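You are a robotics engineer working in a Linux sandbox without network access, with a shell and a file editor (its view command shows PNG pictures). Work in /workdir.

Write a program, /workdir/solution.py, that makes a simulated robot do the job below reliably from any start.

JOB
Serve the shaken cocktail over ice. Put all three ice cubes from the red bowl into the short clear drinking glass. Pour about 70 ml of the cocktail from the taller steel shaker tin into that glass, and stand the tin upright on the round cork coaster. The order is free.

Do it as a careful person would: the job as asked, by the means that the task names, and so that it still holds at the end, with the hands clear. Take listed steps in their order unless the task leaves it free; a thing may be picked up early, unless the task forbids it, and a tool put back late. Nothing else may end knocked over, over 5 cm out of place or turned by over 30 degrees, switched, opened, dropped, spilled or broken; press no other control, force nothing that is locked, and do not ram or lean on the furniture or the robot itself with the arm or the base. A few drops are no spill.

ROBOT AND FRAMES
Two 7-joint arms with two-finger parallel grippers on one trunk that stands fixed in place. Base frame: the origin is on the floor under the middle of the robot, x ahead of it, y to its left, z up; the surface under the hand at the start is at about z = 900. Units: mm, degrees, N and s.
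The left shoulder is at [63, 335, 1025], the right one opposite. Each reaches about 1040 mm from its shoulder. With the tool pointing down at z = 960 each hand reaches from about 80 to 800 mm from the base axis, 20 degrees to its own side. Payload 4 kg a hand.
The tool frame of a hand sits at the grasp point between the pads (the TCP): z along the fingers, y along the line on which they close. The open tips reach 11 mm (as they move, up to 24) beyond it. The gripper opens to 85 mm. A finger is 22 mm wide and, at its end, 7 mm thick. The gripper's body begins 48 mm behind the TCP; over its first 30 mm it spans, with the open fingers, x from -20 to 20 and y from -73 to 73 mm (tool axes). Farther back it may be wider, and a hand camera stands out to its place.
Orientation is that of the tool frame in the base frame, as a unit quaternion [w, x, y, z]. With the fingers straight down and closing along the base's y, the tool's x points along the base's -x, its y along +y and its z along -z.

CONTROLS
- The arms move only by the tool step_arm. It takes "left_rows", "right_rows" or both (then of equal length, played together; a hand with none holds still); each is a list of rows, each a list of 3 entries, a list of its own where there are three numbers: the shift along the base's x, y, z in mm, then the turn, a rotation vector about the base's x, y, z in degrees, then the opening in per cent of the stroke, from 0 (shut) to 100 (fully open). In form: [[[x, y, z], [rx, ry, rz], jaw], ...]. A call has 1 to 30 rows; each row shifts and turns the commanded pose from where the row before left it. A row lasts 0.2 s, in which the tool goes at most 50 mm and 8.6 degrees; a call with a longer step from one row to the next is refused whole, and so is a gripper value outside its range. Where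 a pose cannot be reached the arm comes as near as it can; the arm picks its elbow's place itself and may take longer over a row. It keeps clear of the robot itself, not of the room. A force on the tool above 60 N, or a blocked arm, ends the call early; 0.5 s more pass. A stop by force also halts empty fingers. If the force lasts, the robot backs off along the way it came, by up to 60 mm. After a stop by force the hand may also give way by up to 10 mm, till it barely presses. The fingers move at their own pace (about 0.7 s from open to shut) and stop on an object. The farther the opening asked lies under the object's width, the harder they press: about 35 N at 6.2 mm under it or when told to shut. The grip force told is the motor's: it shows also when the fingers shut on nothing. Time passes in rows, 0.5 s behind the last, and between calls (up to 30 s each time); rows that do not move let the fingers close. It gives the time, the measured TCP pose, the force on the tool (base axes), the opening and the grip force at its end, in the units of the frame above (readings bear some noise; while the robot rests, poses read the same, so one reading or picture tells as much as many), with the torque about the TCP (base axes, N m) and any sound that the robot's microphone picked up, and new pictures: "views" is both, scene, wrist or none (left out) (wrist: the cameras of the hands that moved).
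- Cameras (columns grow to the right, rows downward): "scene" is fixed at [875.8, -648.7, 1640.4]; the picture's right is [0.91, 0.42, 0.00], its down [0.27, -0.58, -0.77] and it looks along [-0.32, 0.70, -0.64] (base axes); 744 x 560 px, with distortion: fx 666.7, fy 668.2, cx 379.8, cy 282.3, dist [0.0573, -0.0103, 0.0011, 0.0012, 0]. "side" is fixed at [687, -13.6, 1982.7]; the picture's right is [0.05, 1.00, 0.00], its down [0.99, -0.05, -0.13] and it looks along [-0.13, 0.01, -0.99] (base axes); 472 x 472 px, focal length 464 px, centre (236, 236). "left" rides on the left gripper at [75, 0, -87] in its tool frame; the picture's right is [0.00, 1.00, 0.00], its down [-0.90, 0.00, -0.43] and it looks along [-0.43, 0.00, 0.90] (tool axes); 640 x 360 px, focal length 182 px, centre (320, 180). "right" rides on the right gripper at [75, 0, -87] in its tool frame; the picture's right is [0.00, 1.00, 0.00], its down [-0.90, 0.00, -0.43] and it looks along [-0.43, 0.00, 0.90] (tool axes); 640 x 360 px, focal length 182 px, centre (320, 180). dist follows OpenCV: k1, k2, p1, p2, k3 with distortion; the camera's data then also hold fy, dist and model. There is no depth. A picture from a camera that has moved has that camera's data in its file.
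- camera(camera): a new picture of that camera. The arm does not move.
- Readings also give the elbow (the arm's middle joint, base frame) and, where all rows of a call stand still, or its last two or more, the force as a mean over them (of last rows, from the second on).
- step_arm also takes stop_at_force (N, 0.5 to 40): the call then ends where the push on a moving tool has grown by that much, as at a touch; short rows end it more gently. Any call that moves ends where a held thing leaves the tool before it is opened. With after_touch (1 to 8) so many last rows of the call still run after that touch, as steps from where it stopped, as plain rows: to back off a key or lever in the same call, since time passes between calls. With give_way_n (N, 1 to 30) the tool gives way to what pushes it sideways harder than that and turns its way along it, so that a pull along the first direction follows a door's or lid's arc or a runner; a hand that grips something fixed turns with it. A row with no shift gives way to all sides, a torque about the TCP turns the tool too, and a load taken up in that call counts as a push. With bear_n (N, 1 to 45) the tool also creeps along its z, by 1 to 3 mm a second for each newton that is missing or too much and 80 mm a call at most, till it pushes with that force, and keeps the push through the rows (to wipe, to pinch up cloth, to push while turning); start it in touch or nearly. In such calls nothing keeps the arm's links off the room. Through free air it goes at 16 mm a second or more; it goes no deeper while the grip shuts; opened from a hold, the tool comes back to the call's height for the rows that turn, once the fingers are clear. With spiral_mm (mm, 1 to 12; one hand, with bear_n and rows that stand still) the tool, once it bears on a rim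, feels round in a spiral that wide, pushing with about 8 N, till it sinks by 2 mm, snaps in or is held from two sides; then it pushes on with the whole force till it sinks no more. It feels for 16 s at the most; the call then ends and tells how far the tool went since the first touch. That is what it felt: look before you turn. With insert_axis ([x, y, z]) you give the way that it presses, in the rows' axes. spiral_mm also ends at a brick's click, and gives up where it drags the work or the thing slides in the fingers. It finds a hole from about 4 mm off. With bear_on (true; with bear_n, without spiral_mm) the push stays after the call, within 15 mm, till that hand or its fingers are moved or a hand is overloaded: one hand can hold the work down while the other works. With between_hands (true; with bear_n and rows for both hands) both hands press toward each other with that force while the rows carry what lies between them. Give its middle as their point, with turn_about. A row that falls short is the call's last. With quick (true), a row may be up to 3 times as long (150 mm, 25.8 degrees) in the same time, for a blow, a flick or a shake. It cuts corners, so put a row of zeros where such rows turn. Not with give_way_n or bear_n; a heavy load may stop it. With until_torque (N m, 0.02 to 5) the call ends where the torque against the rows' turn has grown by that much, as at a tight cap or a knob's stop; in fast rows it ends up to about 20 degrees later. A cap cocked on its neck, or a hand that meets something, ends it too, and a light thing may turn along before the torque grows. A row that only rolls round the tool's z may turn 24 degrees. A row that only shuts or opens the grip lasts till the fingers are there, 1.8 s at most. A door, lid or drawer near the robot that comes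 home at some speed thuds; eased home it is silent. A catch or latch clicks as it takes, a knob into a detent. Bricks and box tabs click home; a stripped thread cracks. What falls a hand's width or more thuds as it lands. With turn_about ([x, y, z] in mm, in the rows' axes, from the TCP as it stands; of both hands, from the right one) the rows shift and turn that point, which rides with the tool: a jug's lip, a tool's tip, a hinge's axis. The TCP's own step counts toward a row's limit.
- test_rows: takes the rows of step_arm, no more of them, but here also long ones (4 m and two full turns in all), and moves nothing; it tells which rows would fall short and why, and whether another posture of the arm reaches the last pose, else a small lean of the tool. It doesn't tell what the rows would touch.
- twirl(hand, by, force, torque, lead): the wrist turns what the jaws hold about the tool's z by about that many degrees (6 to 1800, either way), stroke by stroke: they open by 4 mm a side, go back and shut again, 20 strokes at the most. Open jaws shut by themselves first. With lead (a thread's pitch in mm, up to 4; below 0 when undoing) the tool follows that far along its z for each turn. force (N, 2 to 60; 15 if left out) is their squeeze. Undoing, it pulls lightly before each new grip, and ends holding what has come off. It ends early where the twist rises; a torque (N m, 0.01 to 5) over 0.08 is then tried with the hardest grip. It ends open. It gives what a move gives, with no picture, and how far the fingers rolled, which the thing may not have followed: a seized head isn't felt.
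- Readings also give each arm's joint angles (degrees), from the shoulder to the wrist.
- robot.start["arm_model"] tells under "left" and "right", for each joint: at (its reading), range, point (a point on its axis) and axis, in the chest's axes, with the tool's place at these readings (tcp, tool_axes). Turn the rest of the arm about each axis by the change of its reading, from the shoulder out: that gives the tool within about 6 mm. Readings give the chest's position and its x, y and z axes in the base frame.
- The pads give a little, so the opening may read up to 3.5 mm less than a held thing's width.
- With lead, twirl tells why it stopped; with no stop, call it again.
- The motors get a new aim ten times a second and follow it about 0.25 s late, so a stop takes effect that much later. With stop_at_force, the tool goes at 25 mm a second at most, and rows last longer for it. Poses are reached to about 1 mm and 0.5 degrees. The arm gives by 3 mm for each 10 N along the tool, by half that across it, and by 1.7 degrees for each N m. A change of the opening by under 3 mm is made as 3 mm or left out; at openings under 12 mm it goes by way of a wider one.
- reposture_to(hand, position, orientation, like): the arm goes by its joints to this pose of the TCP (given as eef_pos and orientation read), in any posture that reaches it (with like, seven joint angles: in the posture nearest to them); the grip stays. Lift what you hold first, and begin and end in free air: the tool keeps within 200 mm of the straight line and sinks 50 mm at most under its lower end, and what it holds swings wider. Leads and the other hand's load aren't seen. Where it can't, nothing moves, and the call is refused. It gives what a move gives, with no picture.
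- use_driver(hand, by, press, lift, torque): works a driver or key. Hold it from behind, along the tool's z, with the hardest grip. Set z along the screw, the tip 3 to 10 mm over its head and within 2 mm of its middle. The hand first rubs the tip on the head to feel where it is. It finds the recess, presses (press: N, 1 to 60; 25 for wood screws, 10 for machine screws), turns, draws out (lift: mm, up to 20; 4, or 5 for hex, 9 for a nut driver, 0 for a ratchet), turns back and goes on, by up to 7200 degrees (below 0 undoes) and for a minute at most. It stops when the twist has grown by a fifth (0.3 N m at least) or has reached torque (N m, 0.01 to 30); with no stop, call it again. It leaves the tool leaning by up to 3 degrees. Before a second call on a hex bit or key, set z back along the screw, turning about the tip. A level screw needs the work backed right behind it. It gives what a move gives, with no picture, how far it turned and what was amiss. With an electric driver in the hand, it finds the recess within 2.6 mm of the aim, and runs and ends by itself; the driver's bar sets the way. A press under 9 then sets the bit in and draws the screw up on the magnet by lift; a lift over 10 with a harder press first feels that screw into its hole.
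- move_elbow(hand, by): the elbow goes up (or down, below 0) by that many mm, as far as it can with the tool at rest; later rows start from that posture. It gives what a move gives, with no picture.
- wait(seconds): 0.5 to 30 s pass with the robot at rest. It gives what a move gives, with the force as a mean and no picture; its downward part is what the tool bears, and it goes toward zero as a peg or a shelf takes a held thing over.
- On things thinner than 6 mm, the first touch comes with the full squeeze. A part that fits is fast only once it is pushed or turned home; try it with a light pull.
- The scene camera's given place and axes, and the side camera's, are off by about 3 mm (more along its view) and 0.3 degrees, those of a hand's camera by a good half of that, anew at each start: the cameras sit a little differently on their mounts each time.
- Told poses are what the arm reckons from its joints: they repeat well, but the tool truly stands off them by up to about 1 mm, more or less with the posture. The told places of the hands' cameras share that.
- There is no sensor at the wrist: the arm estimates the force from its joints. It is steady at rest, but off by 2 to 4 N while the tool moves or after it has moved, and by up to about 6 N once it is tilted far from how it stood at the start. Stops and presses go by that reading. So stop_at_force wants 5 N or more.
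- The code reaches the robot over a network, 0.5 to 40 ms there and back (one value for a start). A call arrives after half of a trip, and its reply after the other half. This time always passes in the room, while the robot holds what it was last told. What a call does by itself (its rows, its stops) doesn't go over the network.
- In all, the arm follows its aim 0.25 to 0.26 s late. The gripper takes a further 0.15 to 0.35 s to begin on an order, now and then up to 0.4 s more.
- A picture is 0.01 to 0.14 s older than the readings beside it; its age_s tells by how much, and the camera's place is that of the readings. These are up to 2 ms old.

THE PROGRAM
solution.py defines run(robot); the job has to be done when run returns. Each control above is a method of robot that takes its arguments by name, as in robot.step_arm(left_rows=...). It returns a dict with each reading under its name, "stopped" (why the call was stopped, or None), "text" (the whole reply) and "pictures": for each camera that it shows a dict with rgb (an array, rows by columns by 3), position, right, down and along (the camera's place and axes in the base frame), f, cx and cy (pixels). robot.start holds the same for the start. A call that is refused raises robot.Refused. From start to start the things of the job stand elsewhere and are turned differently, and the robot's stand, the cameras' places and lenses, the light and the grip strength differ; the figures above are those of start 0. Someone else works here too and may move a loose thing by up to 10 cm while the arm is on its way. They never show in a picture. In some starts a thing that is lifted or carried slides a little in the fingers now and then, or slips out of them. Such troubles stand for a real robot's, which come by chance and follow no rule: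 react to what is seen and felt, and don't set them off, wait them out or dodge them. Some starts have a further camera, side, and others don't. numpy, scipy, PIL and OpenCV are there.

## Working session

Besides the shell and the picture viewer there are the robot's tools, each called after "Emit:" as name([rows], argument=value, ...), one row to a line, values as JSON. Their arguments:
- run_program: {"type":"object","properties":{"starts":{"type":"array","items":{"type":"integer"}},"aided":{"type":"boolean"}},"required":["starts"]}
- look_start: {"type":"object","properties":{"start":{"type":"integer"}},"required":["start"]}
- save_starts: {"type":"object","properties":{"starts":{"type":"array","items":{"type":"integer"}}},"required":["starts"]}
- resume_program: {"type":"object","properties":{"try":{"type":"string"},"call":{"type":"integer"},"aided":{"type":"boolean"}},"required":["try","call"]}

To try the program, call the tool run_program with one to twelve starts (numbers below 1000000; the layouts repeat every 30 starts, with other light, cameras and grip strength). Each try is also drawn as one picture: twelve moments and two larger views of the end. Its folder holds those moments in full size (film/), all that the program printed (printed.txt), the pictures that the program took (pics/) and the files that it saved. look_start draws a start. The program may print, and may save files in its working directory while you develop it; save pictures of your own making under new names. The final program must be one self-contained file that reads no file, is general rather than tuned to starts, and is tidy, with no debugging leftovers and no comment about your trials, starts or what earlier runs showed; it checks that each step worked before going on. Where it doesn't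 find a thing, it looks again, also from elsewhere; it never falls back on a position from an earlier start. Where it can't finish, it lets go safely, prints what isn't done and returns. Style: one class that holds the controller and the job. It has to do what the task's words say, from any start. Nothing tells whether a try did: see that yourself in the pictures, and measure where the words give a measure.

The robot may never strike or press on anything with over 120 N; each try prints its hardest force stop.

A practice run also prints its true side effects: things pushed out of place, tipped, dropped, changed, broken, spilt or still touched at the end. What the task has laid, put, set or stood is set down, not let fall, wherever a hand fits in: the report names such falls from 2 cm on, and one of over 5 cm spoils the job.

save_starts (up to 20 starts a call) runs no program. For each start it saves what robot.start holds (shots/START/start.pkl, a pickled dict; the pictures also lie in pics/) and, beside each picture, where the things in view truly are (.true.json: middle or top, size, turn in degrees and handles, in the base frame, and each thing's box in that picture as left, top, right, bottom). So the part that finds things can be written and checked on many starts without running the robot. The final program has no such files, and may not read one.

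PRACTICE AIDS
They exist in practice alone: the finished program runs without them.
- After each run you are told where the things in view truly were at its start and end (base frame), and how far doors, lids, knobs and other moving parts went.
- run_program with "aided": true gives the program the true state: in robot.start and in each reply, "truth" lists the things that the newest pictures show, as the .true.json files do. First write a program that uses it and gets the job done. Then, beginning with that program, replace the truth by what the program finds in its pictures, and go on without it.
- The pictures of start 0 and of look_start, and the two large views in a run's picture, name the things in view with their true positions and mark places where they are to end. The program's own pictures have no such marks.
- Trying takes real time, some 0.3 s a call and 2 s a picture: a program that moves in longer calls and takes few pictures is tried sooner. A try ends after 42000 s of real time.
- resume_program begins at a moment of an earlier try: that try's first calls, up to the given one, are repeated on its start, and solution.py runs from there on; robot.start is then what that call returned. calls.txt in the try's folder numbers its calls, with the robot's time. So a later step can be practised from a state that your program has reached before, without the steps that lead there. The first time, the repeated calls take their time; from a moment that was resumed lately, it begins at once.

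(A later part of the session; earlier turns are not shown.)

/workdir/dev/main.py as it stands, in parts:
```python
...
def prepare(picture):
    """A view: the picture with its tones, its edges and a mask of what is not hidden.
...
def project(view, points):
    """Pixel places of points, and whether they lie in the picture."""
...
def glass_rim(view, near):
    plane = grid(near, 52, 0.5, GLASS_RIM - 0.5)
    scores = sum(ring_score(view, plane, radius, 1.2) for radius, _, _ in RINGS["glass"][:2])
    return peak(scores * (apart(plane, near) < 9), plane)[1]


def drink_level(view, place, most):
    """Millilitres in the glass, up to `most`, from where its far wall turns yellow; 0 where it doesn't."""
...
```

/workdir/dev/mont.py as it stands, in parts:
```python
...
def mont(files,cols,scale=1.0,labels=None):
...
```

Emit:
run_program(starts=[114595,973076,487593,15223,832060,426810])

```text
start 114595: the program ran to its end; ended at 264 s after 233 calls; force stops 0; side effects: none; picture: runs/041_start114595/film.png
truly, at the start (base frame, mm): ice cube middle [579.0, -200.0, 916.0], turned 90.0 degrees; cocktail glass middle [698.0, 169.0, 958.0], turned 3.0 degrees; ice cube middle [608.0, -197.0, 916.0], turned 90.0 degrees; ice cube middle [548.0, -200.0, 917.0], turned 90.0 degrees; large shaker tin middle [351.0, 159.0, 989.0], turned -135.0 degrees; coaster middle [843.0, 305.0, 903.0], turned 14.0 degrees; cocktail strainer middle [457.0, -66.0, 908.0], turned 116.0 degrees; red ice bowl middle [578.0, -197.0, 948.0], turned 90.0 degrees; rosemary sprig middle [403.0, 314.0, 904.0], turned -30.0 degrees; rosemary sprig middle [458.0, 299.0, 909.0], turned -11.0 degrees; black pestle middle [357.0, -378.0, 946.0], turned 123.0 degrees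; rosemary sprig middle [414.0, 358.0, 922.0], turned 166.0 degrees; rosemary sprig middle [341.0, -393.0, 934.0], turned 117.0 degrees; rosemary sprig middle [458.0, 357.0, 922.0], turned -100.0 degrees; rosemary sprig middle [437.0, 357.0, 913.0], turned 175.0 degrees; rosemary sprig middle [398.0, 364.0, 904.0], turned -53.0 degrees
truly, at the end (base frame, mm): cocktail glass middle [697.0, 169.0, 958.0], turned 1.0 degrees; ice cube middle [685.0, 169.0, 952.0], turned 145.0 degrees; large shaker tin middle [842.0, 310.0, 995.0], turned -165.0 degrees; coaster middle [843.0, 305.0, 903.0], turned 14.0 degrees; red ice bowl middle [577.0, -193.0, 948.0], turned 90.0 degrees; twist-off cap middle [512.0, 578.0, 1124.0], turned 74.0 degrees; cocktail strainer middle [457.0, -66.0, 908.0], turned 116.0 degrees; black pestle middle [357.0, -378.0, 946.0], turned 123.0 degrees; rosemary sprig middle [341.0, -393.0, 934.0], turned 117.0 degrees; wooden muddler middle [530.0, -383.0, 921.0], turned -86.0 degrees; white mortar middle [366.0, -394.0, 925.0], turned 90.0 degrees; twist-off cap middle [494.0, 674.0, 1124.0], turned 42.0 degrees; whiskey bottle middle [554.0, 480.0, 1058.0], turned 68.0 degrees; stripped rosemary stalk middle [665.0, -135.0, 901.0], turned -115.0 degrees; glass citrus juicer middle [653.0, -11.0, 941.0], turned 174.0 degrees; syrup bottle middle [411.0, 546.0, 997.0], turned 70.0 degrees

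start 973076: the program ran to its end; ended at 267 s after 235 calls; force stops 0; side effects: none; picture: runs/041_start973076/film.png
truly, at the start (base frame, mm): ice cube middle [629.0, -200.0, 916.0], turned 90.0 degrees; cocktail glass middle [622.0, 144.0, 958.0], turned 91.0 degrees; ice cube middle [658.0, -197.0, 916.0], turned 90.0 degrees; ice cube middle [598.0, -200.0, 917.0], turned 90.0 degrees; large shaker tin middle [468.0, 187.0, 989.0], turned 169.0 degrees; coaster middle [895.0, 231.0, 903.0], turned -180.0 degrees; cocktail strainer middle [507.0, -65.0, 908.0], turned 116.0 degrees; rosemary sprig middle [453.0, 314.0, 904.0], turned -30.0 degrees; rosemary sprig middle [464.0, 359.0, 922.0], turned 166.0 degrees; rosemary sprig middle [508.0, 299.0, 909.0], turned -11.0 degrees; rosemary sprig middle [448.0, 364.0, 904.0], turned -53.0 degrees; black pestle middle [407.0, -378.0, 946.0], turned 123.0 degrees; red ice bowl middle [628.0, -197.0, 948.0], turned 90.0 degrees; rosemary sprig middle [486.0, 358.0, 913.0], turned 175.0 degrees; rosemary sprig middle [508.0, 357.0, 922.0], turned -100.0 degrees; rosemary sprig middle [391.0, -393.0, 934.0], turned 117.0 degrees
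truly, at the end (base frame, mm): cocktail glass middle [622.0, 144.0, 958.0], turned 91.0 degrees; ice cube middle [612.0, 134.0, 951.0], turned 136.0 degrees; large shaker tin middle [896.0, 235.0, 995.0], turned 163.0 degrees; coaster middle [895.0, 231.0, 903.0], turned -180.0 degrees; red ice bowl middle [630.0, -197.0, 948.0], turned 89.0 degrees; twist-off cap middle [562.0, 578.0, 1124.0], turned 74.0 degrees; black pestle middle [407.0, -378.0, 946.0], turned 123.0 degrees; cocktail strainer middle [507.0, -65.0, 908.0], turned 116.0 degrees; rosemary sprig middle [391.0, -393.0, 934.0], turned 117.0 degrees; white mortar middle [416.0, -394.0, 925.0], turned 90.0 degrees; wooden muddler middle [580.0, -383.0, 921.0], turned -86.0 degrees; twist-off cap middle [544.0, 674.0, 1124.0], turned 42.0 degrees; whiskey bottle middle [603.0, 480.0, 1058.0], turned 68.0 degrees; syrup bottle middle [461.0, 546.0, 997.0], turned 70.0 degrees; stripped rosemary stalk middle [715.0, -135.0, 901.0], turned -115.0 degrees; small shaker tin middle [513.0, -532.0, 970.0], turned 90.0 degrees

start 487593: the program ran to its end; ended at 311 s after 284 calls; force stops 0; side effects: none; picture: runs/041_start487593/film.png
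truly, at the start (base frame, mm): ice cube middle [579.0, -300.0, 916.0], turned 90.0 degrees; cocktail glass middle [606.0, 58.0, 958.0], turned 175.0 degrees; ice cube middle [608.0, -297.0, 916.0], turned 90.0 degrees; ice cube middle [548.0, -300.0, 917.0], turned 90.0 degrees; large shaker tin middle [338.0, 118.0, 989.0], turned 93.0 degrees; coaster middle [781.0, 100.0, 903.0], turned 25.0 degrees; rosemary sprig middle [403.0, 214.0, 904.0], turned -30.0 degrees; rosemary sprig middle [458.0, 199.0, 909.0], turned -11.0 degrees; cocktail strainer middle [457.0, -166.0, 908.0], turned 116.0 degrees; rosemary sprig middle [414.0, 258.0, 922.0], turned 166.0 degrees; rosemary sprig middle [458.0, 257.0, 922.0], turned -100.0 degrees; rosemary sprig middle [437.0, 257.0, 913.0], turned 175.0 degrees; rosemary sprig middle [398.0, 264.0, 904.0], turned -53.0 degrees; rosemary sprig middle [440.0, 253.0, 904.0], turned -54.0 degrees; rosemary sprig middle [432.0, 282.0, 911.0], turned 174.0 degrees; rosemary sprig middle [484.0, 247.0, 904.0], turned -55.0 degrees
truly, at the end (base frame, mm): ice cube middle [611.0, 47.0, 945.0], turned 113.0 degrees; cocktail glass middle [606.0, 58.0, 958.0], turned 175.0 degrees; ice cube middle [601.0, 73.0, 960.0], turned 20.0 degrees; large shaker tin middle [775.0, 90.0, 995.0], turned 76.0 degrees; coaster middle [781.0, 100.0, 903.0], turned 25.0 degrees; twist-off cap middle [512.0, 478.0, 1124.0], turned 74.0 degrees; twist-off cap middle [494.0, 574.0, 1124.0], turned 42.0 degrees; cocktail strainer middle [457.0, -166.0, 908.0], turned 116.0 degrees; red ice bowl middle [576.0, -298.0, 948.0], turned 89.0 degrees; whiskey bottle middle [554.0, 380.0, 1058.0], turned 68.0 degrees; glass citrus juicer middle [653.0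, -111.0, 941.0], turned 174.0 degrees; stripped rosemary stalk middle [665.0, -235.0, 901.0], turned -115.0 degrees; syrup bottle middle [411.0, 446.0, 997.0], turned 70.0 degrees; cream soda bottle middle [512.0, 478.0, 1012.0], turned 74.0 degrees; black pestle middle [357.0, -478.0, 946.0], turned 123.0 degrees; rosemary sprig middle [341.0, -493.0, 934.0], turned 117.0 degrees

start 15223: the program ran to its end; ended at 315 s after 281 calls; force stops 0; side effects: none; picture: runs/041_start15223/film.png
truly, at the start (base frame, mm): ice cube middle [629.0, -300.0, 916.0], turned 90.0 degrees; cocktail glass middle [644.0, 131.0, 958.0], turned -78.0 degrees; ice cube middle [658.0, -297.0, 916.0], turned 90.0 degrees; ice cube middle [598.0, -300.0, 917.0], turned 90.0 degrees; large shaker tin middle [410.0, 74.0, 989.0], turned -167.0 degrees; coaster middle [892.0, 92.0, 903.0], turned 86.0 degrees; rosemary sprig middle [391.0, -493.0, 934.0], turned 117.0 degrees; black pestle middle [407.0, -478.0, 946.0], turned 123.0 degrees; white mortar middle [416.0, -494.0, 925.0], turned 90.0 degrees; small shaker tin middle [513.0, -632.0, 970.0], turned 90.0 degrees; rosemary sprig middle [453.0, 214.0, 904.0], turned -30.0 degrees; rosemary sprig middle [464.0, 258.0, 922.0], turned 166.0 degrees; rosemary sprig middle [508.0, 199.0, 909.0], turned -11.0 degrees; rosemary sprig middle [448.0, 264.0, 904.0], turned -53.0 degrees; rosemary sprig middle [508.0, 257.0, 922.0], turned -100.0 degrees; rosemary sprig middle [487.0, 257.0, 913.0], turned 175.0 degrees
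truly, at the end (base frame, mm): cocktail glass middle [643.0, 131.0, 958.0], turned -79.0 degrees; ice cube middle [635.0, 122.0, 956.0], turned 114.0 degrees; large shaker tin middle [891.0, 92.0, 995.0], turned 168.0 degrees; coaster middle [892.0, 92.0, 903.0], turned 86.0 degrees; twist-off cap middle [562.0, 478.0, 1124.0], turned 74.0 degrees; twist-off cap middle [544.0, 574.0, 1124.0], turned 42.0 degrees; cocktail strainer middle [507.0, -166.0, 908.0], turned 116.0 degrees; red ice bowl middle [631.0, -294.0, 948.0], turned 90.0 degrees; whiskey bottle middle [604.0, 380.0, 1058.0], turned 68.0 degrees; syrup bottle middle [461.0, 446.0, 997.0], turned 70.0 degrees; black pestle middle [407.0, -478.0, 946.0], turned 123.0 degrees; rosemary sprig middle [391.0, -493.0, 934.0], turned 117.0 degrees; glass citrus juicer middle [703.0, -111.0, 941.0], turned 174.0 degrees; cream soda bottle middle [562.0, 478.0, 1012.0], turned 74.0 degrees; stripped rosemary stalk middle [715.0, -235.0, 901.0], turned -115.0 degrees; white mortar middle [416.0, -494.0, 925.0], turned 90.0 degrees

start 832060: the program ran to its end; ended at 263 s after 226 calls; force stops 0; side effects: none; picture: runs/041_start832060/film.png
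truly, at the start (base frame, mm): ice cube middle [579.0, -250.0, 916.0], turned 90.0 degrees; cocktail glass middle [811.0, 11.0, 958.0], turned 177.0 degrees; ice cube middle [608.0, -247.0, 916.0], turned 90.0 degrees; ice cube middle [548.0, -250.0, 917.0], turned 90.0 degrees; large shaker tin middle [488.0, 128.0, 989.0], turned 170.0 degrees; coaster middle [777.0, 201.0, 903.0], turned 56.0 degrees; cocktail strainer middle [457.0, -116.0, 908.0], turned 116.0 degrees; rosemary sprig middle [403.0, 264.0, 904.0], turned -30.0 degrees; rosemary sprig middle [458.0, 249.0, 909.0], turned -11.0 degrees; red ice bowl middle [578.0, -247.0, 948.0], turned 90.0 degrees; rosemary sprig middle [414.0, 309.0, 922.0], turned 166.0 degrees; rosemary sprig middle [458.0, 307.0, 922.0], turned -100.0 degrees; rosemary sprig middle [436.0, 308.0, 913.0], turned 175.0 degrees; rosemary sprig middle [440.0, 304.0, 904.0], turned -54.0 degrees; rosemary sprig middle [398.0, 314.0, 904.0], turned -53.0 degrees; black pestle middle [357.0, -428.0, 946.0], turned 123.0 degrees
truly, at the end (base frame, mm): cocktail glass middle [811.0, 11.0, 958.0], turned 177.0 degrees; ice cube middle [817.0, 2.0, 954.0], turned 81.0 degrees; large shaker tin middle [779.0, 202.0, 995.0], turned 145.0 degrees; coaster middle [777.0, 201.0, 903.0], turned 56.0 degrees; twist-off cap middle [512.0, 528.0, 1124.0], turned 74.0 degrees; red ice bowl middle [578.0, -247.0, 948.0], turned 90.0 degrees; cocktail strainer middle [457.0, -116.0, 908.0], turned 116.0 degrees; twist-off cap middle [494.0, 624.0, 1124.0], turned 42.0 degrees; whiskey bottle middle [553.0, 430.0, 1058.0], turned 68.0 degrees; black pestle middle [357.0, -428.0, 946.0], turned 123.0 degrees; stripped rosemary stalk middle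 [665.0, -185.0, 901.0], turned -115.0 degrees; rosemary sprig middle [341.0, -443.0, 934.0], turned 117.0 degrees; wooden muddler middle [530.0, -433.0, 921.0], turned -86.0 degrees; glass citrus juicer middle [653.0, -60.0, 941.0], turned 174.0 degrees; white mortar middle [366.0, -444.0, 925.0], turned 90.0 degrees; syrup bottle middle [411.0, 496.0, 997.0], turned 70.0 degrees

start 426810: the program ran to its end; ended at 307 s after 268 calls; force stops 0; side effects: none; picture: runs/041_start426810/film.png
truly, at the start (base frame, mm): ice cube middle [629.0, -250.0, 916.0], turned 90.0 degrees; cocktail glass middle [866.0, 164.0, 958.0], turned 48.0 degrees; ice cube middle [658.0, -247.0, 916.0], turned 90.0 degrees; ice cube middle [598.0, -250.0, 917.0], turned 90.0 degrees; large shaker tin middle [467.0, 157.0, 989.0], turned -92.0 degrees; coaster middle [678.0, 121.0, 903.0], turned 29.0 degrees; rosemary sprig middle [453.0, 264.0, 904.0], turned -30.0 degrees; cocktail strainer middle [507.0, -116.0, 908.0], turned 116.0 degrees; rosemary sprig middle [464.0, 308.0, 922.0], turned 166.0 degrees; rosemary sprig middle [508.0, 249.0, 909.0], turned -11.0 degrees; rosemary sprig middle [448.0, 314.0, 904.0], turned -53.0 degrees; rosemary sprig middle [508.0, 307.0, 922.0], turned -100.0 degrees; rosemary sprig middle [487.0, 307.0, 913.0], turned 175.0 degrees; rosemary sprig middle [490.0, 303.0, 904.0], turned -54.0 degrees; rosemary sprig middle [482.0, 332.0, 911.0], turned 174.0 degrees; rosemary sprig middle [534.0, 297.0, 904.0], turned -55.0 degrees
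truly, at the end (base frame, mm): cocktail glass middle [866.0, 164.0, 958.0], turned 48.0 degrees; large shaker tin middle [677.0, 123.0, 995.0], turned -137.0 degrees; coaster middle [678.0, 121.0, 903.0], turned 29.0 degrees; red ice bowl middle [629.0, -246.0, 948.0], turned 90.0 degrees; cocktail strainer middle [507.0, -116.0, 908.0], turned 116.0 degrees; stripped rosemary stalk middle [715.0, -185.0, 901.0], turned -115.0 degrees; glass citrus juicer middle [703.0, -61.0, 941.0], turned 174.0 degrees; wooden muddler middle [580.0, -433.0, 921.0], turned -86.0 degrees; rosemary sprig middle [464.0, 308.0, 922.0], turned 166.0 degrees; rosemary sprig middle [453.0, 264.0, 904.0], turned -30.0 degrees; black pestle middle [407.0, -428.0, 946.0], turned 123.0 degrees; rosemary sprig middle [508.0, 307.0, 922.0], turned -100.0 degrees; rosemary sprig middle [508.0, 249.0, 909.0], turned -11.0 degrees; rosemary sprig middle [487.0, 307.0, 913.0], turned 175.0 degrees; rosemary sprig middle [448.0, 314.0, 904.0], turned -53.0 degrees; rosemary sprig middle [482.0, 332.0, 911.0], turned 174.0 degrees
```

```bash
cd /workdir; cmp solution.py dev/main.py && echo same; ls runs/041_start114595; ls runs/041_start114595/pics | tr '\n' ' ' | cut -c1-1500; echo; ls runs/041_start114595/film; cat runs/041_*/printed.txt; head -30 runs/041_start114595/calls.txt | cut -c1-160; cat dev/ends.py; cat dev/dump.py; cat dev/mont.py
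```

```text
same
calls.txt
film
film.png
pics
printed.txt
solution.py
000_left.json 000_left.png 000_right.json 000_right.png 000_scene.json 000_scene.png 000_side.json 000_side.png 005_left.json 005_left.png 006_right.json 006_right.png 011_left.json 011_left.png 013_left.json 013_left.png 018_left.json 018_left.png 020_left.json 020_left.png 034_right.json 034_right.png 047_right.json 047_right.png 051_left.json 051_left.png 052_right.json 052_right.png 055_right.json 055_right.png 058_right.json 058_right.png 062_right.json 062_right.png 066_right.json 066_right.png 069_right.json 069_right.png 073_right.json 073_right.png 076_right.json 076_right.png 080_right.json 080_right.png 084_right.json 084_right.png 086_right.json 086_right.png 088_right.json 088_right.png 092_right.json 092_right.png 095_right.json 095_right.png 097_right.json 097_right.png 100_right.json 100_right.png 104_right.json 104_right.png 107_right.json 107_right.png 109_right.json 109_right.png 112_right.json 112_right.png 123_left.json 123_left.png 124_right.json 124_right.png 127_left.json 127_left.png 128_right.json 128_right.png 131_right.json 131_right.png 135_left.json 135_left.png 138_left.json 138_left.png 145_scene.json 145_scene.png 146_side.json 146_side.png 147_left.json 147_left.png 148_right.json 148_right.png 151_right.json 151_right.png 154_right.json 154_right.png 158_right.json 158_right.png 160_right.json 160_right.png 171_right.json 171_right.png 173_right.json 173_right.png 184_scene.json 184_scene.png 185_side.json 185_side.png 186_left.json 186_left

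00_0s.png
01_25s.png
02_46s.png
03_71s.png
04_90s.png
05_106s.png
06_129s.png
07_152s.png
08_182s.png
09_216s.png
10_249s.png
11_264s.png
1 7.3 s reposture_to
2 18.0 s reposture_to
3 18.1 s camera
4 18.1 s camera
5 22.8 s test_rows
6 22.8 s test_rows
7 24.5 s step_arm
8 24.6 s camera
9 25.8 s step_arm
10 25.8 s camera
11 27.2 s step_arm
12 29.2 s step_arm
13 30.7 s step_arm
14 30.7 s camera
15 33.1 s step_arm
16 33.1 s camera
17 33.5 s test_rows
18 33.6 s test_rows
19 33.6 s test_rows
20 33.6 s test_rows
21 33.6 s test_rows
22 33.6 s test_rows
23 34.0 s test_rows
24 34.4 s test_rows
25 34.7 s test_rows
26 35.0 s test_rows
27 35.3 s test_rows
28 38.2 s step_arm
29 38.3 s camera
30 38.5 s test_rows
import sys,glob,cv2,numpy as np,pickle; sys.path.insert(0,'/workdir/dev')
import main as M; from mont import mont
ims=[];lab=[]
for pat in sys.argv[1:]:
  for d in sorted(glob.glob('/workdir/runs/'+pat)):
    F=sorted(glob.glob(d+'/*_overview.pkl'))
    if not F: continue
    for f in (F[0],F[-1]):
        s=pickle.load(open(f,'rb')); v=M.prepare(s['pictures']['scene']); u,w,_=M.project(v,np.array([[*s['places']['glass'],955.]])); r=42
        ims.append(cv2.resize(v['rgb'][max(int(w[0])-r,0):int(w[0])+r,int(u[0])-r:int(u[0])+r,::-1],(190,190),interpolation=cv2.INTER_CUBIC)); lab.append(d.split('start')[-1])
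    e=cv2.imread(sorted(glob.glob(d+'/film/*'))[-1]) if 0 else v['rgb'][...,::-1]
    for n,r,z in (('bowl',80,950.),('coaster',70,970.)):
        u,w,_=M.project(v,np.array([[*s['places'][n],z]])); ims.append(cv2.resize(e[max(int(w[0])-r,0):int(w[0])+r,max(int(u[0])-r,0):int(u[0])+r],(190,190),interpolation=cv2.INTER_CUBIC)); lab.append('')
cv2.imwrite('/workdir/view/a.png',mont(ims,8,1,lab))


_whole = run
def run(robot):
    _whole(robot)
    bot = _STATE["bot"]; _say("DUMP")
    glass = bot.places["glass"]; bot.opening["right"] = 85
    options = []
    for heading in range(10, 110, 5):
        grasp = frame([*glass, 978], heading, 25)
        options.append(([moved(grasp, 170 * UP - 70 * ahead(heading)), moved(grasp, -60 * ahead(heading)), grasp], 0, heading))
    choice = bot.rank("right", options, ["tin", "bowl"], np.array([[*(bot.places["bowl"] + [75, 186]), 930, 70]]))[0]
    bot.move("right", *choice.route[:2]); bot.move("right", choice.route[2], speed=50)
    bot.set_fingers("right", 60)
    bot.move("right", moved(choice.route[2], 190 * UP), speed=60)
    bot.move("right", frame([870, -130, 1130], 25, 15), speed=70, turn=15)
    for roll in (60, 87, 112):
        bot.move("right", frame([870, -130, 1110], 25, 15, -roll), speed=60, turn=20)
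    bot.wait(5)
import sys,cv2,numpy as np
def mont(files,cols,scale=1.0,labels=None):
    ims=[cv2.imread(f) if isinstance(f,str) else f for f in files]
    ims=[cv2.resize(i,None,fx=scale,fy=scale,interpolation=cv2.INTER_AREA if scale<1 else cv2.INTER_CUBIC) for i in ims]
    h=max(i.shape[0] for i in ims);w=max(i.shape[1] for i in ims)
    rows=(len(ims)+cols-1)//cols
    out=np.zeros((rows*h,cols*w,3),np.uint8)
    for k,i in enumerate(ims):
        r,c=divmod(k,cols); out[r*h:r*h+i.shape[0],c*w:c*w+i.shape[1]]=i
        if labels: cv2.putText(out,str(labels[k]),(c*w+5,r*h+20),0,0.6,(0,255,255),2)
    return out
if __name__=='__main__':
    cv2.imwrite(sys.argv[1],mont(sys.argv[4:],int(sys.argv[2]),float(sys.argv[3]),[f.split('/')[-1][:-4] for f in sys.argv[4:]]))
```

```bash
cd /workdir; cat runs/041_start114595/pics/112_right.json; echo; cat > dev/verify.py <<'E'
"""verify.py RUN:gx,gy,bx,by,cx,cy ...  level from the last pour pictures, and crops of the end state"""
import sys,glob,json,cv2,numpy as np; sys.path.insert(0,'/workdir/dev')
import main as M; from mont import mont
def load(f):
    j=json.load(open(f[:-4]+'.json')); v={k:(np.array(x,float) if isinstance(x,list) else x) for k,x in j.items()}
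    v['rgb']=cv2.imread(f)[...,::-1].copy(); return M.prepare(v)
def crop(v,p,mm,size=200):
    u,w,_=M.project(v,np.array([p],float)); r=mm*v['f']/((np.array(p)-v['position'])@v['along'])
    A=np.array([[size/2/r,0,size/2-u[0]*size/2/r],[0,size/2/r,size/2-w[0]*size/2/r]])
    return cv2.warpAffine(v['rgb'][...,::-1],A,(size,size),flags=cv2.INTER_CUBIC)
ims=[];lab=[]
for a in sys.argv[1:]:
    run,xs=a.split(':'); g,b,c=np.array(xs.split(','),float).reshape(3,2); F=sorted(glob.glob(f'/workdir/runs/{run}/pics/*.png'))
    first=[i for i,f in enumerate(F) if f.endswith('scene.png')][1]
    R=[(f,load(f)) for f in F[:first] if f.endswith('right.png')]
    P=np.array([v['position'] for _,v in R]); same=(np.linalg.norm(P[:,None]-P,axis=2)<3); group=[R[i] for i in np.nonzero(same[same.sum(1).argmax()])[0]]
    rim=M.glass_rim(group[2][1],g); lv=[round(float(M.drink_level(v,rim,110))) for _,v in group]
    print(run,'rim',rim,'levels',lv)
    scene=load([f for f in F if f.endswith('scene.png')][-1]); right=load([f for f in F if f.endswith('right.png')][-1]); left=load([f for f in F if f.endswith('left.png')][-1])
    ims+=[crop(group[-1][1],[*g,950],70),crop(scene,[*g,955],65),crop(right,[*g,955],65),crop(right,[*b,940],110),crop(scene,[*b,940],110),crop(scene,[*c,980],120)]; lab+=[run.split('start')[1],'','','','','']
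cv2.imwrite('/workdir/view/a.png',mont(ims,6,1,lab))
E
python dev/verify.py 041_start114595:698,169,578,-195,843,305 041_start973076:622,144,629,-197,895,231 041_start487593:606,58,577,-298,781,100 041_start15223:644,131,630,-295,892,92 041_start832060:811,11,578,-247,777,201 041_start426810:866,164,629,-246,678,121
```

```text
{"position": [661.3, -0.5, 1127.4], "right": [0.9845, -0.1759, 0.0013], "down": [-0.1344, -0.757, -0.6394], "along": [0.1135, 0.6293, -0.7688], "f": 182.5, "cx": 320.0, "cy": 180.0, "age_s": 0.032}
041_start114595 rim [692.  170.5] levels [0, 0, 0, 0, 0, 0, 0, 0, 30, 46, 45, 44, 45, 53, 49, 52, 52, 71, 71, 68, 69]
041_start973076 rim [622. 147.] levels [0, 0, 0, 0, 0, 0, 0, 1, 29, 63, 46, 49, 51, 64, 61, 61, 64, 68, 66, 66, 66, 76, 69, 69, 71]
041_start487593 rim [605.  60.] levels [0, 0, 0, 0, 0, 0, 0, 4, 9, 40, 53, 52, 53, 53, 63, 59, 59, 59, 68, 64, 64, 64, 76, 68, 69, 68]
041_start15223 rim [642.5 133.5] levels [0, 0, 0, 0, 0, 0, 0, 0, 0, 14, 36, 59, 59, 64, 59, 69, 63, 64, 63, 73, 69, 69, 69]
041_start832060 rim [811.5  13. ] levels [0, 0, 0, 0, 0, 0, 0, 0, 14, 29, 59, 54, 53, 54, 71, 75, 68, 69]
041_start426810 rim [866.5 167. ] levels [0, 0, 0, 0, 0, 0, 0, 0, 20, 45, 49, 47, 47, 59, 55, 55, 56, 71, 64, 66, 66, 76, 73, 68, 71]
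```

View /workdir/view/a.png

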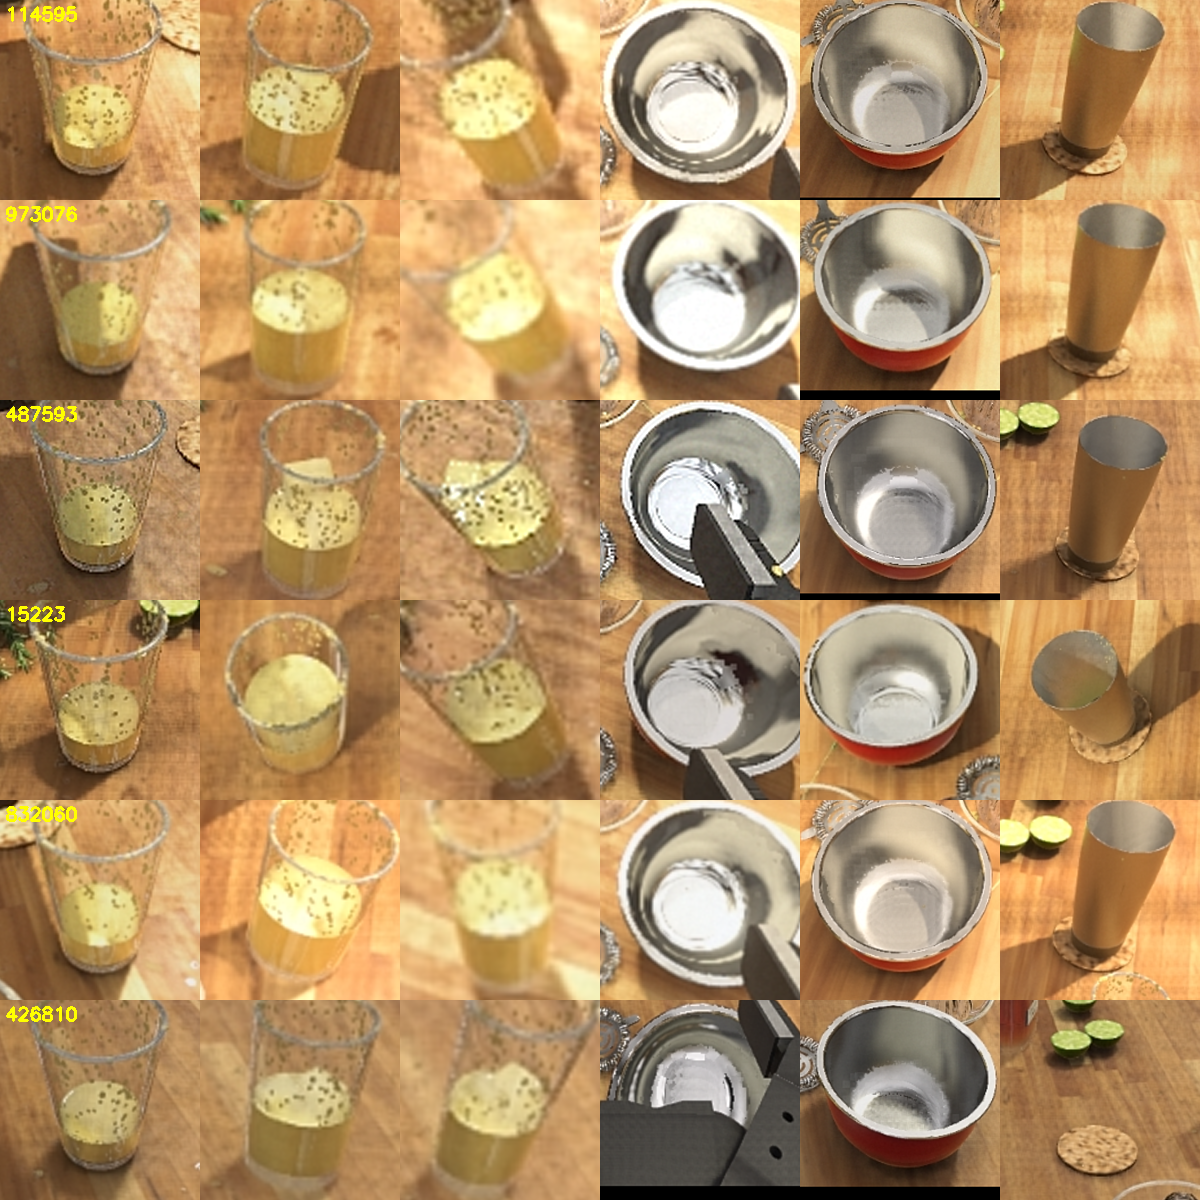

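Emit:
run_program(starts=[657118,949279,846031,193409,365642,188775])

```text
start 657118: the program ran to its end; ended at 275 s after 240 calls; force stops 0; side effects: none; picture: runs/042_start657118/film.png
truly, at the start (base frame, mm): ice cube middle [579.0, -200.0, 916.0], turned 90.0 degrees; cocktail glass middle [877.0, 83.0, 958.0], turned 94.0 degrees; ice cube middle [608.0, -197.0, 916.0], turned 90.0 degrees; ice cube middle [548.0, -200.0, 917.0], turned 90.0 degrees; large shaker tin middle [361.0, 111.0, 989.0], turned 163.0 degrees; coaster middle [675.0, 186.0, 903.0], turned 84.0 degrees; cocktail strainer middle [457.0, -66.0, 908.0], turned 116.0 degrees; black pestle middle [357.0, -378.0, 946.0], turned 123.0 degrees; rosemary sprig middle [341.0, -393.0, 934.0], turned 117.0 degrees; red ice bowl middle [578.0, -197.0, 948.0], turned 90.0 degrees; rosemary sprig middle [403.0, 314.0, 904.0], turned -30.0 degrees; rosemary sprig middle [458.0, 299.0, 909.0], turned -11.0 degrees; white mortar middle [366.0, -394.0, 925.0], turned 90.0 degrees; rosemary sprig middle [414.0, 359.0, 922.0], turned 166.0 degrees; rosemary sprig middle [458.0, 357.0, 922.0], turned -100.0 degrees; rosemary sprig middle [436.0, 358.0, 913.0], turned 175.0 degrees
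truly, at the end (base frame, mm): cocktail glass middle [877.0, 83.0, 958.0], turned 94.0 degrees; ice cube middle [865.0, 78.0, 958.0], turned 113.0 degrees; large shaker tin middle [678.0, 187.0, 995.0], turned 133.0 degrees; coaster middle [675.0, 186.0, 903.0], turned 84.0 degrees; red ice bowl middle [580.0, -198.0, 948.0], turned 93.0 degrees; twist-off cap middle [512.0, 578.0, 1124.0], turned 74.0 degrees; cocktail strainer middle [457.0, -66.0, 908.0], turned 116.0 degrees; black pestle middle [357.0, -378.0, 946.0], turned 123.0 degrees; rosemary sprig middle [341.0, -393.0, 934.0], turned 117.0 degrees; wooden muddler middle [530.0, -383.0, 921.0], turned -86.0 degrees; white mortar middle [366.0, -394.0, 925.0], turned 90.0 degrees; twist-off cap middle [494.0, 674.0, 1124.0], turned 42.0 degrees; whiskey bottle middle [553.0, 480.0, 1058.0], turned 68.0 degrees; stripped rosemary stalk middle [665.0, -135.0, 901.0], turned -115.0 degrees; glass citrus juicer middle [653.0, -10.0, 941.0], turned 174.0 degrees; syrup bottle middle [411.0, 546.0, 997.0], turned 70.0 degrees

start 949279: the program ran to its end; ended at 689 s after 774 calls; force stops 0; side effects: none; picture: runs/042_start949279/film.png
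truly, at the start (base frame, mm): ice cube middle [629.0, -200.0, 916.0], turned 90.0 degrees; cocktail glass middle [878.0, 89.0, 958.0], turned 133.0 degrees; ice cube middle [658.0, -197.0, 916.0], turned 90.0 degrees; ice cube middle [598.0, -200.0, 917.0], turned 90.0 degrees; large shaker tin middle [388.0, 144.0, 989.0], turned 4.0 degrees; coaster middle [749.0, 241.0, 903.0], turned 0.0 degrees; black pestle middle [407.0, -378.0, 946.0], turned 123.0 degrees; rosemary sprig middle [391.0, -393.0, 934.0], turned 117.0 degrees; cocktail strainer middle [507.0, -65.0, 908.0], turned 116.0 degrees; white mortar middle [416.0, -394.0, 925.0], turned 90.0 degrees; rosemary sprig middle [453.0, 314.0, 904.0], turned -30.0 degrees; rosemary sprig middle [508.0, 299.0, 909.0], turned -11.0 degrees; rosemary sprig middle [464.0, 359.0, 922.0], turned 166.0 degrees; red ice bowl middle [628.0, -197.0, 948.0], turned 90.0 degrees; rosemary sprig middle [508.0, 357.0, 922.0], turned -100.0 degrees; rosemary sprig middle [448.0, 364.0, 904.0], turned -53.0 degrees
truly, at the end (base frame, mm): 
Not done: only 2 of 3 ice cubes were put into the glass

start 846031: the program ran to its end; ended at 263 s after 241 calls; force stops 0; side effects: none; picture: runs/042_start846031/film.png
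truly, at the start (base frame, mm): ice cube middle [529.0, -250.0, 916.0], turned 90.0 degrees; cocktail glass middle [521.0, 137.0, 958.0], turned 114.0 degrees; ice cube middle [558.0, -247.0, 916.0], turned 90.0 degrees; ice cube middle [498.0, -250.0, 917.0], turned 90.0 degrees; large shaker tin middle [320.0, 109.0, 989.0], turned 140.0 degrees; coaster middle [779.0, 243.0, 903.0], turned -151.0 degrees; cocktail strainer middle [407.0, -116.0, 908.0], turned 116.0 degrees; rosemary sprig middle [353.0, 264.0, 904.0], turned -30.0 degrees; rosemary sprig middle [408.0, 249.0, 909.0], turned -11.0 degrees; rosemary sprig middle [364.0, 309.0, 922.0], turned 166.0 degrees; rosemary sprig middle [408.0, 307.0, 922.0], turned -100.0 degrees; red ice bowl middle [528.0, -247.0, 948.0], turned 90.0 degrees; rosemary sprig middle [386.0, 308.0, 913.0], turned 175.0 degrees; rosemary sprig middle [390.0, 303.0, 904.0], turned -54.0 degrees; rosemary sprig middle [348.0, 314.0, 904.0], turned -53.0 degrees; rosemary sprig middle [382.0, 332.0, 911.0], turned 174.0 degrees
truly, at the end (base frame, mm): cocktail glass middle [521.0, 137.0, 958.0], turned 114.0 degrees; large shaker tin middle [779.0, 245.0, 995.0], turned 139.0 degrees; coaster middle [779.0, 243.0, 903.0], turned -151.0 degrees; twist-off cap middle [462.0, 528.0, 1124.0], turned 74.0 degrees; red ice bowl middle [529.0, -246.0, 948.0], turned 88.0 degrees; cocktail strainer middle [407.0, -116.0, 908.0], turned 116.0 degrees; twist-off cap middle [444.0, 624.0, 1124.0], turned 42.0 degrees; whiskey bottle middle [503.0, 430.0, 1058.0], turned 68.0 degrees; stripped rosemary stalk middle [615.0, -185.0, 901.0], turned -115.0 degrees; glass citrus juicer middle [603.0, -60.0, 941.0], turned 174.0 degrees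; wooden muddler middle [480.0, -433.0, 921.0], turned -86.0 degrees; black pestle middle [307.0, -428.0, 946.0], turned 123.0 degrees; cream soda bottle middle [462.0, 528.0, 1012.0], turned 74.0 degrees; rosemary sprig middle [291.0, -443.0, 934.0], turned 117.0 degrees; syrup bottle middle [361.0, 496.0, 997.0], turned 70.0 degrees; white mortar middle [316.0, -444.0, 925.0], turned 90.0 degrees

start 193409: the program ran to its end; ended at 292 s after 268 calls; force stops 0; side effects: none; picture: runs/042_start193409/film.png
truly, at the start (base frame, mm): ice cube middle [529.0, -250.0, 916.0], turned 90.0 degrees; cocktail glass middle [807.0, -18.0, 958.0], turned -17.0 degrees; ice cube middle [558.0, -247.0, 916.0], turned 90.0 degrees; ice cube middle [498.0, -250.0, 917.0], turned 90.0 degrees; large shaker tin middle [372.0, 116.0, 989.0], turned -117.0 degrees; coaster middle [624.0, 179.0, 903.0], turned -68.0 degrees; cocktail strainer middle [407.0, -116.0, 908.0], turned 116.0 degrees; red ice bowl middle [528.0, -247.0, 948.0], turned 90.0 degrees; rosemary sprig middle [408.0, 249.0, 909.0], turned -11.0 degrees; black pestle middle [307.0, -428.0, 946.0], turned 123.0 degrees; rosemary sprig middle [353.0, 264.0, 904.0], turned -30.0 degrees; rosemary sprig middle [291.0, -443.0, 934.0], turned 117.0 degrees; rosemary sprig middle [408.0, 307.0, 922.0], turned -100.0 degrees; rosemary sprig middle [364.0, 308.0, 922.0], turned 166.0 degrees; white mortar middle [316.0, -444.0, 925.0], turned 90.0 degrees; rosemary sprig middle [387.0, 307.0, 913.0], turned 175.0 degrees
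truly, at the end (base frame, mm): cocktail glass middle [807.0, -18.0, 958.0], turned -17.0 degrees; ice cube middle [797.0, -28.0, 952.0], turned 133.0 degrees; large shaker tin middle [618.0, 176.0, 995.0], turned -138.0 degrees; coaster middle [624.0, 179.0, 903.0], turned -68.0 degrees; twist-off cap middle [462.0, 528.0, 1124.0], turned 74.0 degrees; red ice bowl middle [529.0, -246.0, 948.0], turned 92.0 degrees; cocktail strainer middle [407.0, -116.0, 908.0], turned 116.0 degrees; twist-off cap middle [444.0, 624.0, 1124.0], turned 42.0 degrees; whiskey bottle middle [504.0, 430.0, 1058.0], turned 68.0 degrees; stripped rosemary stalk middle [615.0, -185.0, 901.0], turned -115.0 degrees; glass citrus juicer middle [603.0, -61.0, 941.0], turned 174.0 degrees; wooden muddler middle [480.0, -433.0, 921.0], turned -86.0 degrees; black pestle middle [307.0, -428.0, 946.0], turned 123.0 degrees; cream soda bottle middle [462.0, 528.0, 1012.0], turned 74.0 degrees; syrup bottle middle [361.0, 496.0, 997.0], turned 70.0 degrees; white mortar middle [316.0, -444.0, 925.0], turned 90.0 degrees

start 365642: the program ran to its end; ended at 282 s after 253 calls; force stops 0; side effects: none; picture: runs/042_start365642/film.png
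truly, at the start (base frame, mm): ice cube middle [579.0, -300.0, 916.0], turned 90.0 degrees; cocktail glass middle [730.0, 153.0, 958.0], turned 8.0 degrees; ice cube middle [608.0, -297.0, 916.0], turned 90.0 degrees; ice cube middle [548.0, -300.0, 917.0], turned 90.0 degrees; large shaker tin middle [414.0, 15.0, 989.0], turned 73.0 degrees; coaster middle [601.0, 208.0, 903.0], turned 4.0 degrees; rosemary sprig middle [403.0, 214.0, 904.0], turned -30.0 degrees; cocktail strainer middle [457.0, -166.0, 908.0], turned 116.0 degrees; rosemary sprig middle [458.0, 199.0, 909.0], turned -11.0 degrees; rosemary sprig middle [414.0, 259.0, 922.0], turned 166.0 degrees; rosemary sprig middle [458.0, 257.0, 922.0], turned -100.0 degrees; rosemary sprig middle [436.0, 258.0, 913.0], turned 175.0 degrees; rosemary sprig middle [398.0, 264.0, 904.0], turned -53.0 degrees; rosemary sprig middle [440.0, 254.0, 904.0], turned -54.0 degrees; rosemary sprig middle [432.0, 282.0, 911.0], turned 174.0 degrees; rosemary sprig middle [484.0, 247.0, 904.0], turned -55.0 degrees
truly, at the end (base frame, mm): cocktail glass middle [730.0, 152.0, 958.0], turned 10.0 degrees; ice cube middle [742.0, 146.0, 963.0], turned 149.0 degrees; large shaker tin middle [602.0, 206.0, 995.0], turned 85.0 degrees; coaster middle [601.0, 208.0, 903.0], turned 4.0 degrees; twist-off cap middle [512.0, 478.0, 1124.0], turned 74.0 degrees; twist-off cap middle [494.0, 574.0, 1124.0], turned 42.0 degrees; cocktail strainer middle [457.0, -166.0, 908.0], turned 116.0 degrees; red ice bowl middle [577.0, -302.0, 948.0], turned 91.0 degrees; whiskey bottle middle [553.0, 380.0, 1058.0], turned 68.0 degrees; glass citrus juicer middle [653.0, -110.0, 941.0], turned 174.0 degrees; stripped rosemary stalk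 middle [665.0, -235.0, 901.0], turned -115.0 degrees; syrup bottle middle [411.0, 446.0, 997.0], turned 70.0 degrees; cream soda bottle middle [512.0, 478.0, 1012.0], turned 74.0 degrees; black pestle middle [357.0, -478.0, 946.0], turned 123.0 degrees; rosemary sprig middle [341.0, -493.0, 934.0], turned 117.0 degrees; cream soda bottle middle [494.0, 574.0, 1012.0], turned 42.0 degrees

start 188775: the program ran to its end; ended at 280 s after 246 calls; force stops 0; side effects: none; picture: runs/042_start188775/film.png
truly, at the start (base frame, mm): ice cube middle [529.0, -250.0, 916.0], turned 90.0 degrees; cocktail glass middle [806.0, 85.0, 958.0], turned 132.0 degrees; ice cube middle [558.0, -247.0, 916.0], turned 90.0 degrees; ice cube middle [498.0, -250.0, 917.0], turned 90.0 degrees; large shaker tin middle [537.0, 97.0, 989.0], turned -87.0 degrees; coaster middle [674.0, 133.0, 903.0], turned 97.0 degrees; cocktail strainer middle [407.0, -116.0, 908.0], turned 116.0 degrees; rosemary sprig middle [408.0, 249.0, 909.0], turned -11.0 degrees; rosemary sprig middle [353.0, 264.0, 904.0], turned -30.0 degrees; red ice bowl middle [528.0, -247.0, 948.0], turned 90.0 degrees; rosemary sprig middle [364.0, 308.0, 922.0], turned 166.0 degrees; rosemary sprig middle [408.0, 307.0, 922.0], turned -100.0 degrees; rosemary sprig middle [387.0, 307.0, 913.0], turned 175.0 degrees; rosemary sprig middle [390.0, 303.0, 904.0], turned -54.0 degrees; rosemary sprig middle [348.0, 314.0, 904.0], turned -53.0 degrees; rosemary sprig middle [434.0, 297.0, 904.0], turned -55.0 degrees
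truly, at the end (base frame, mm): cocktail glass middle [806.0, 85.0, 958.0], turned 132.0 degrees; ice cube middle [806.0, 71.0, 956.0], turned 175.0 degrees; large shaker tin middle [676.0, 135.0, 995.0], turned -112.0 degrees; coaster middle [674.0, 133.0, 903.0], turned 97.0 degrees; twist-off cap middle [462.0, 528.0, 1124.0], turned 74.0 degrees; red ice bowl middle [528.0, -248.0, 948.0], turned 90.0 degrees; cocktail strainer middle [407.0, -116.0, 908.0], turned 116.0 degrees; twist-off cap middle [444.0, 624.0, 1124.0], turned 42.0 degrees; whiskey bottle middle [504.0, 430.0, 1058.0], turned 68.0 degrees; stripped rosemary stalk middle [615.0, -185.0, 901.0], turned -115.0 degrees; glass citrus juicer middle [603.0, -61.0, 941.0], turned 174.0 degrees; wooden muddler middle [480.0, -433.0, 921.0], turned -86.0 degrees; black pestle middle [307.0, -428.0, 946.0], turned 123.0 degrees; cream soda bottle middle [462.0, 528.0, 1012.0], turned 74.0 degrees; rosemary sprig middle [291.0, -443.0, 934.0], turned 117.0 degrees; syrup bottle middle [361.0, 496.0, 997.0], turned 70.0 degrees
```

```bash
cd /workdir; cmp solution.py dev/main.py && echo same; python dev/verify.py 042_start657118:877,83,579,-198,675,186 042_start949279:878,89,628,-197,749,241 042_start846031:521,137,529,-246,779,243 042_start193409:807,-18,529,-246,624,179 042_start365642:730,153,577,-300,601,208 042_start188775:806,85,528,-248,674,133; ls runs/042_start949279/pics | grep scene.png | tr '\n' ' '; cat runs/042_start949279/printed.txt
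```

```text
same
042_start657118 rim [880.  85.] levels [0, 0, 0, 0, 0, 0, 0, 0, 17, 40, 53, 47, 45, 46, 71, 68, 68, 68]
042_start949279 rim [879.  91.] levels [0, 0, 0, 0, 0, 0, 0, 17, 35, 46, 64, 57, 0, 64, 68, 66, 69]
042_start846031 rim [521.5 139. ] levels [0, 0, 0, 0, 0, 0, 0, 4, 41, 51, 46, 45, 46, 59, 61, 59, 59, 73, 64, 68, 66, 76, 75, 75, 75]
042_start193409 rim [807.5 -17. ] levels [1, 0, 0, 0, 0, 0, 0, 0, 26, 42, 63, 52, 54, 52, 57, 55, 55, 55, 64, 59, 55, 59, 69, 63, 63, 61, 71, 66, 66, 68, 71, 69, 69, 69]
042_start365642 rim [733.  149.5] levels [0, 0, 0, 0, 0, 0, 0, 1, 26, 46, 37, 35, 35, 52, 51, 49, 51, 66, 63, 63, 63, 69, 66, 66, 66, 73, 69, 69, 71]
042_start188775 rim [806.5  86. ] levels [0, 0, 0, 0, 0, 0, 0, 0, 16, 44, 52, 48, 48, 47, 68, 59, 63, 61, 75, 68, 66, 66, 78, 73, 69, 76]
000_scene.png 134_scene.png 173_scene.png 212_scene.png 242_scene.png 291_scene.png 379_scene.png 480_scene.png 565_scene.png 637_scene.png 727_scene.png 776_scene.png 816_scene.png Not done: only 2 of 3 ice cubes were put into the glass
```

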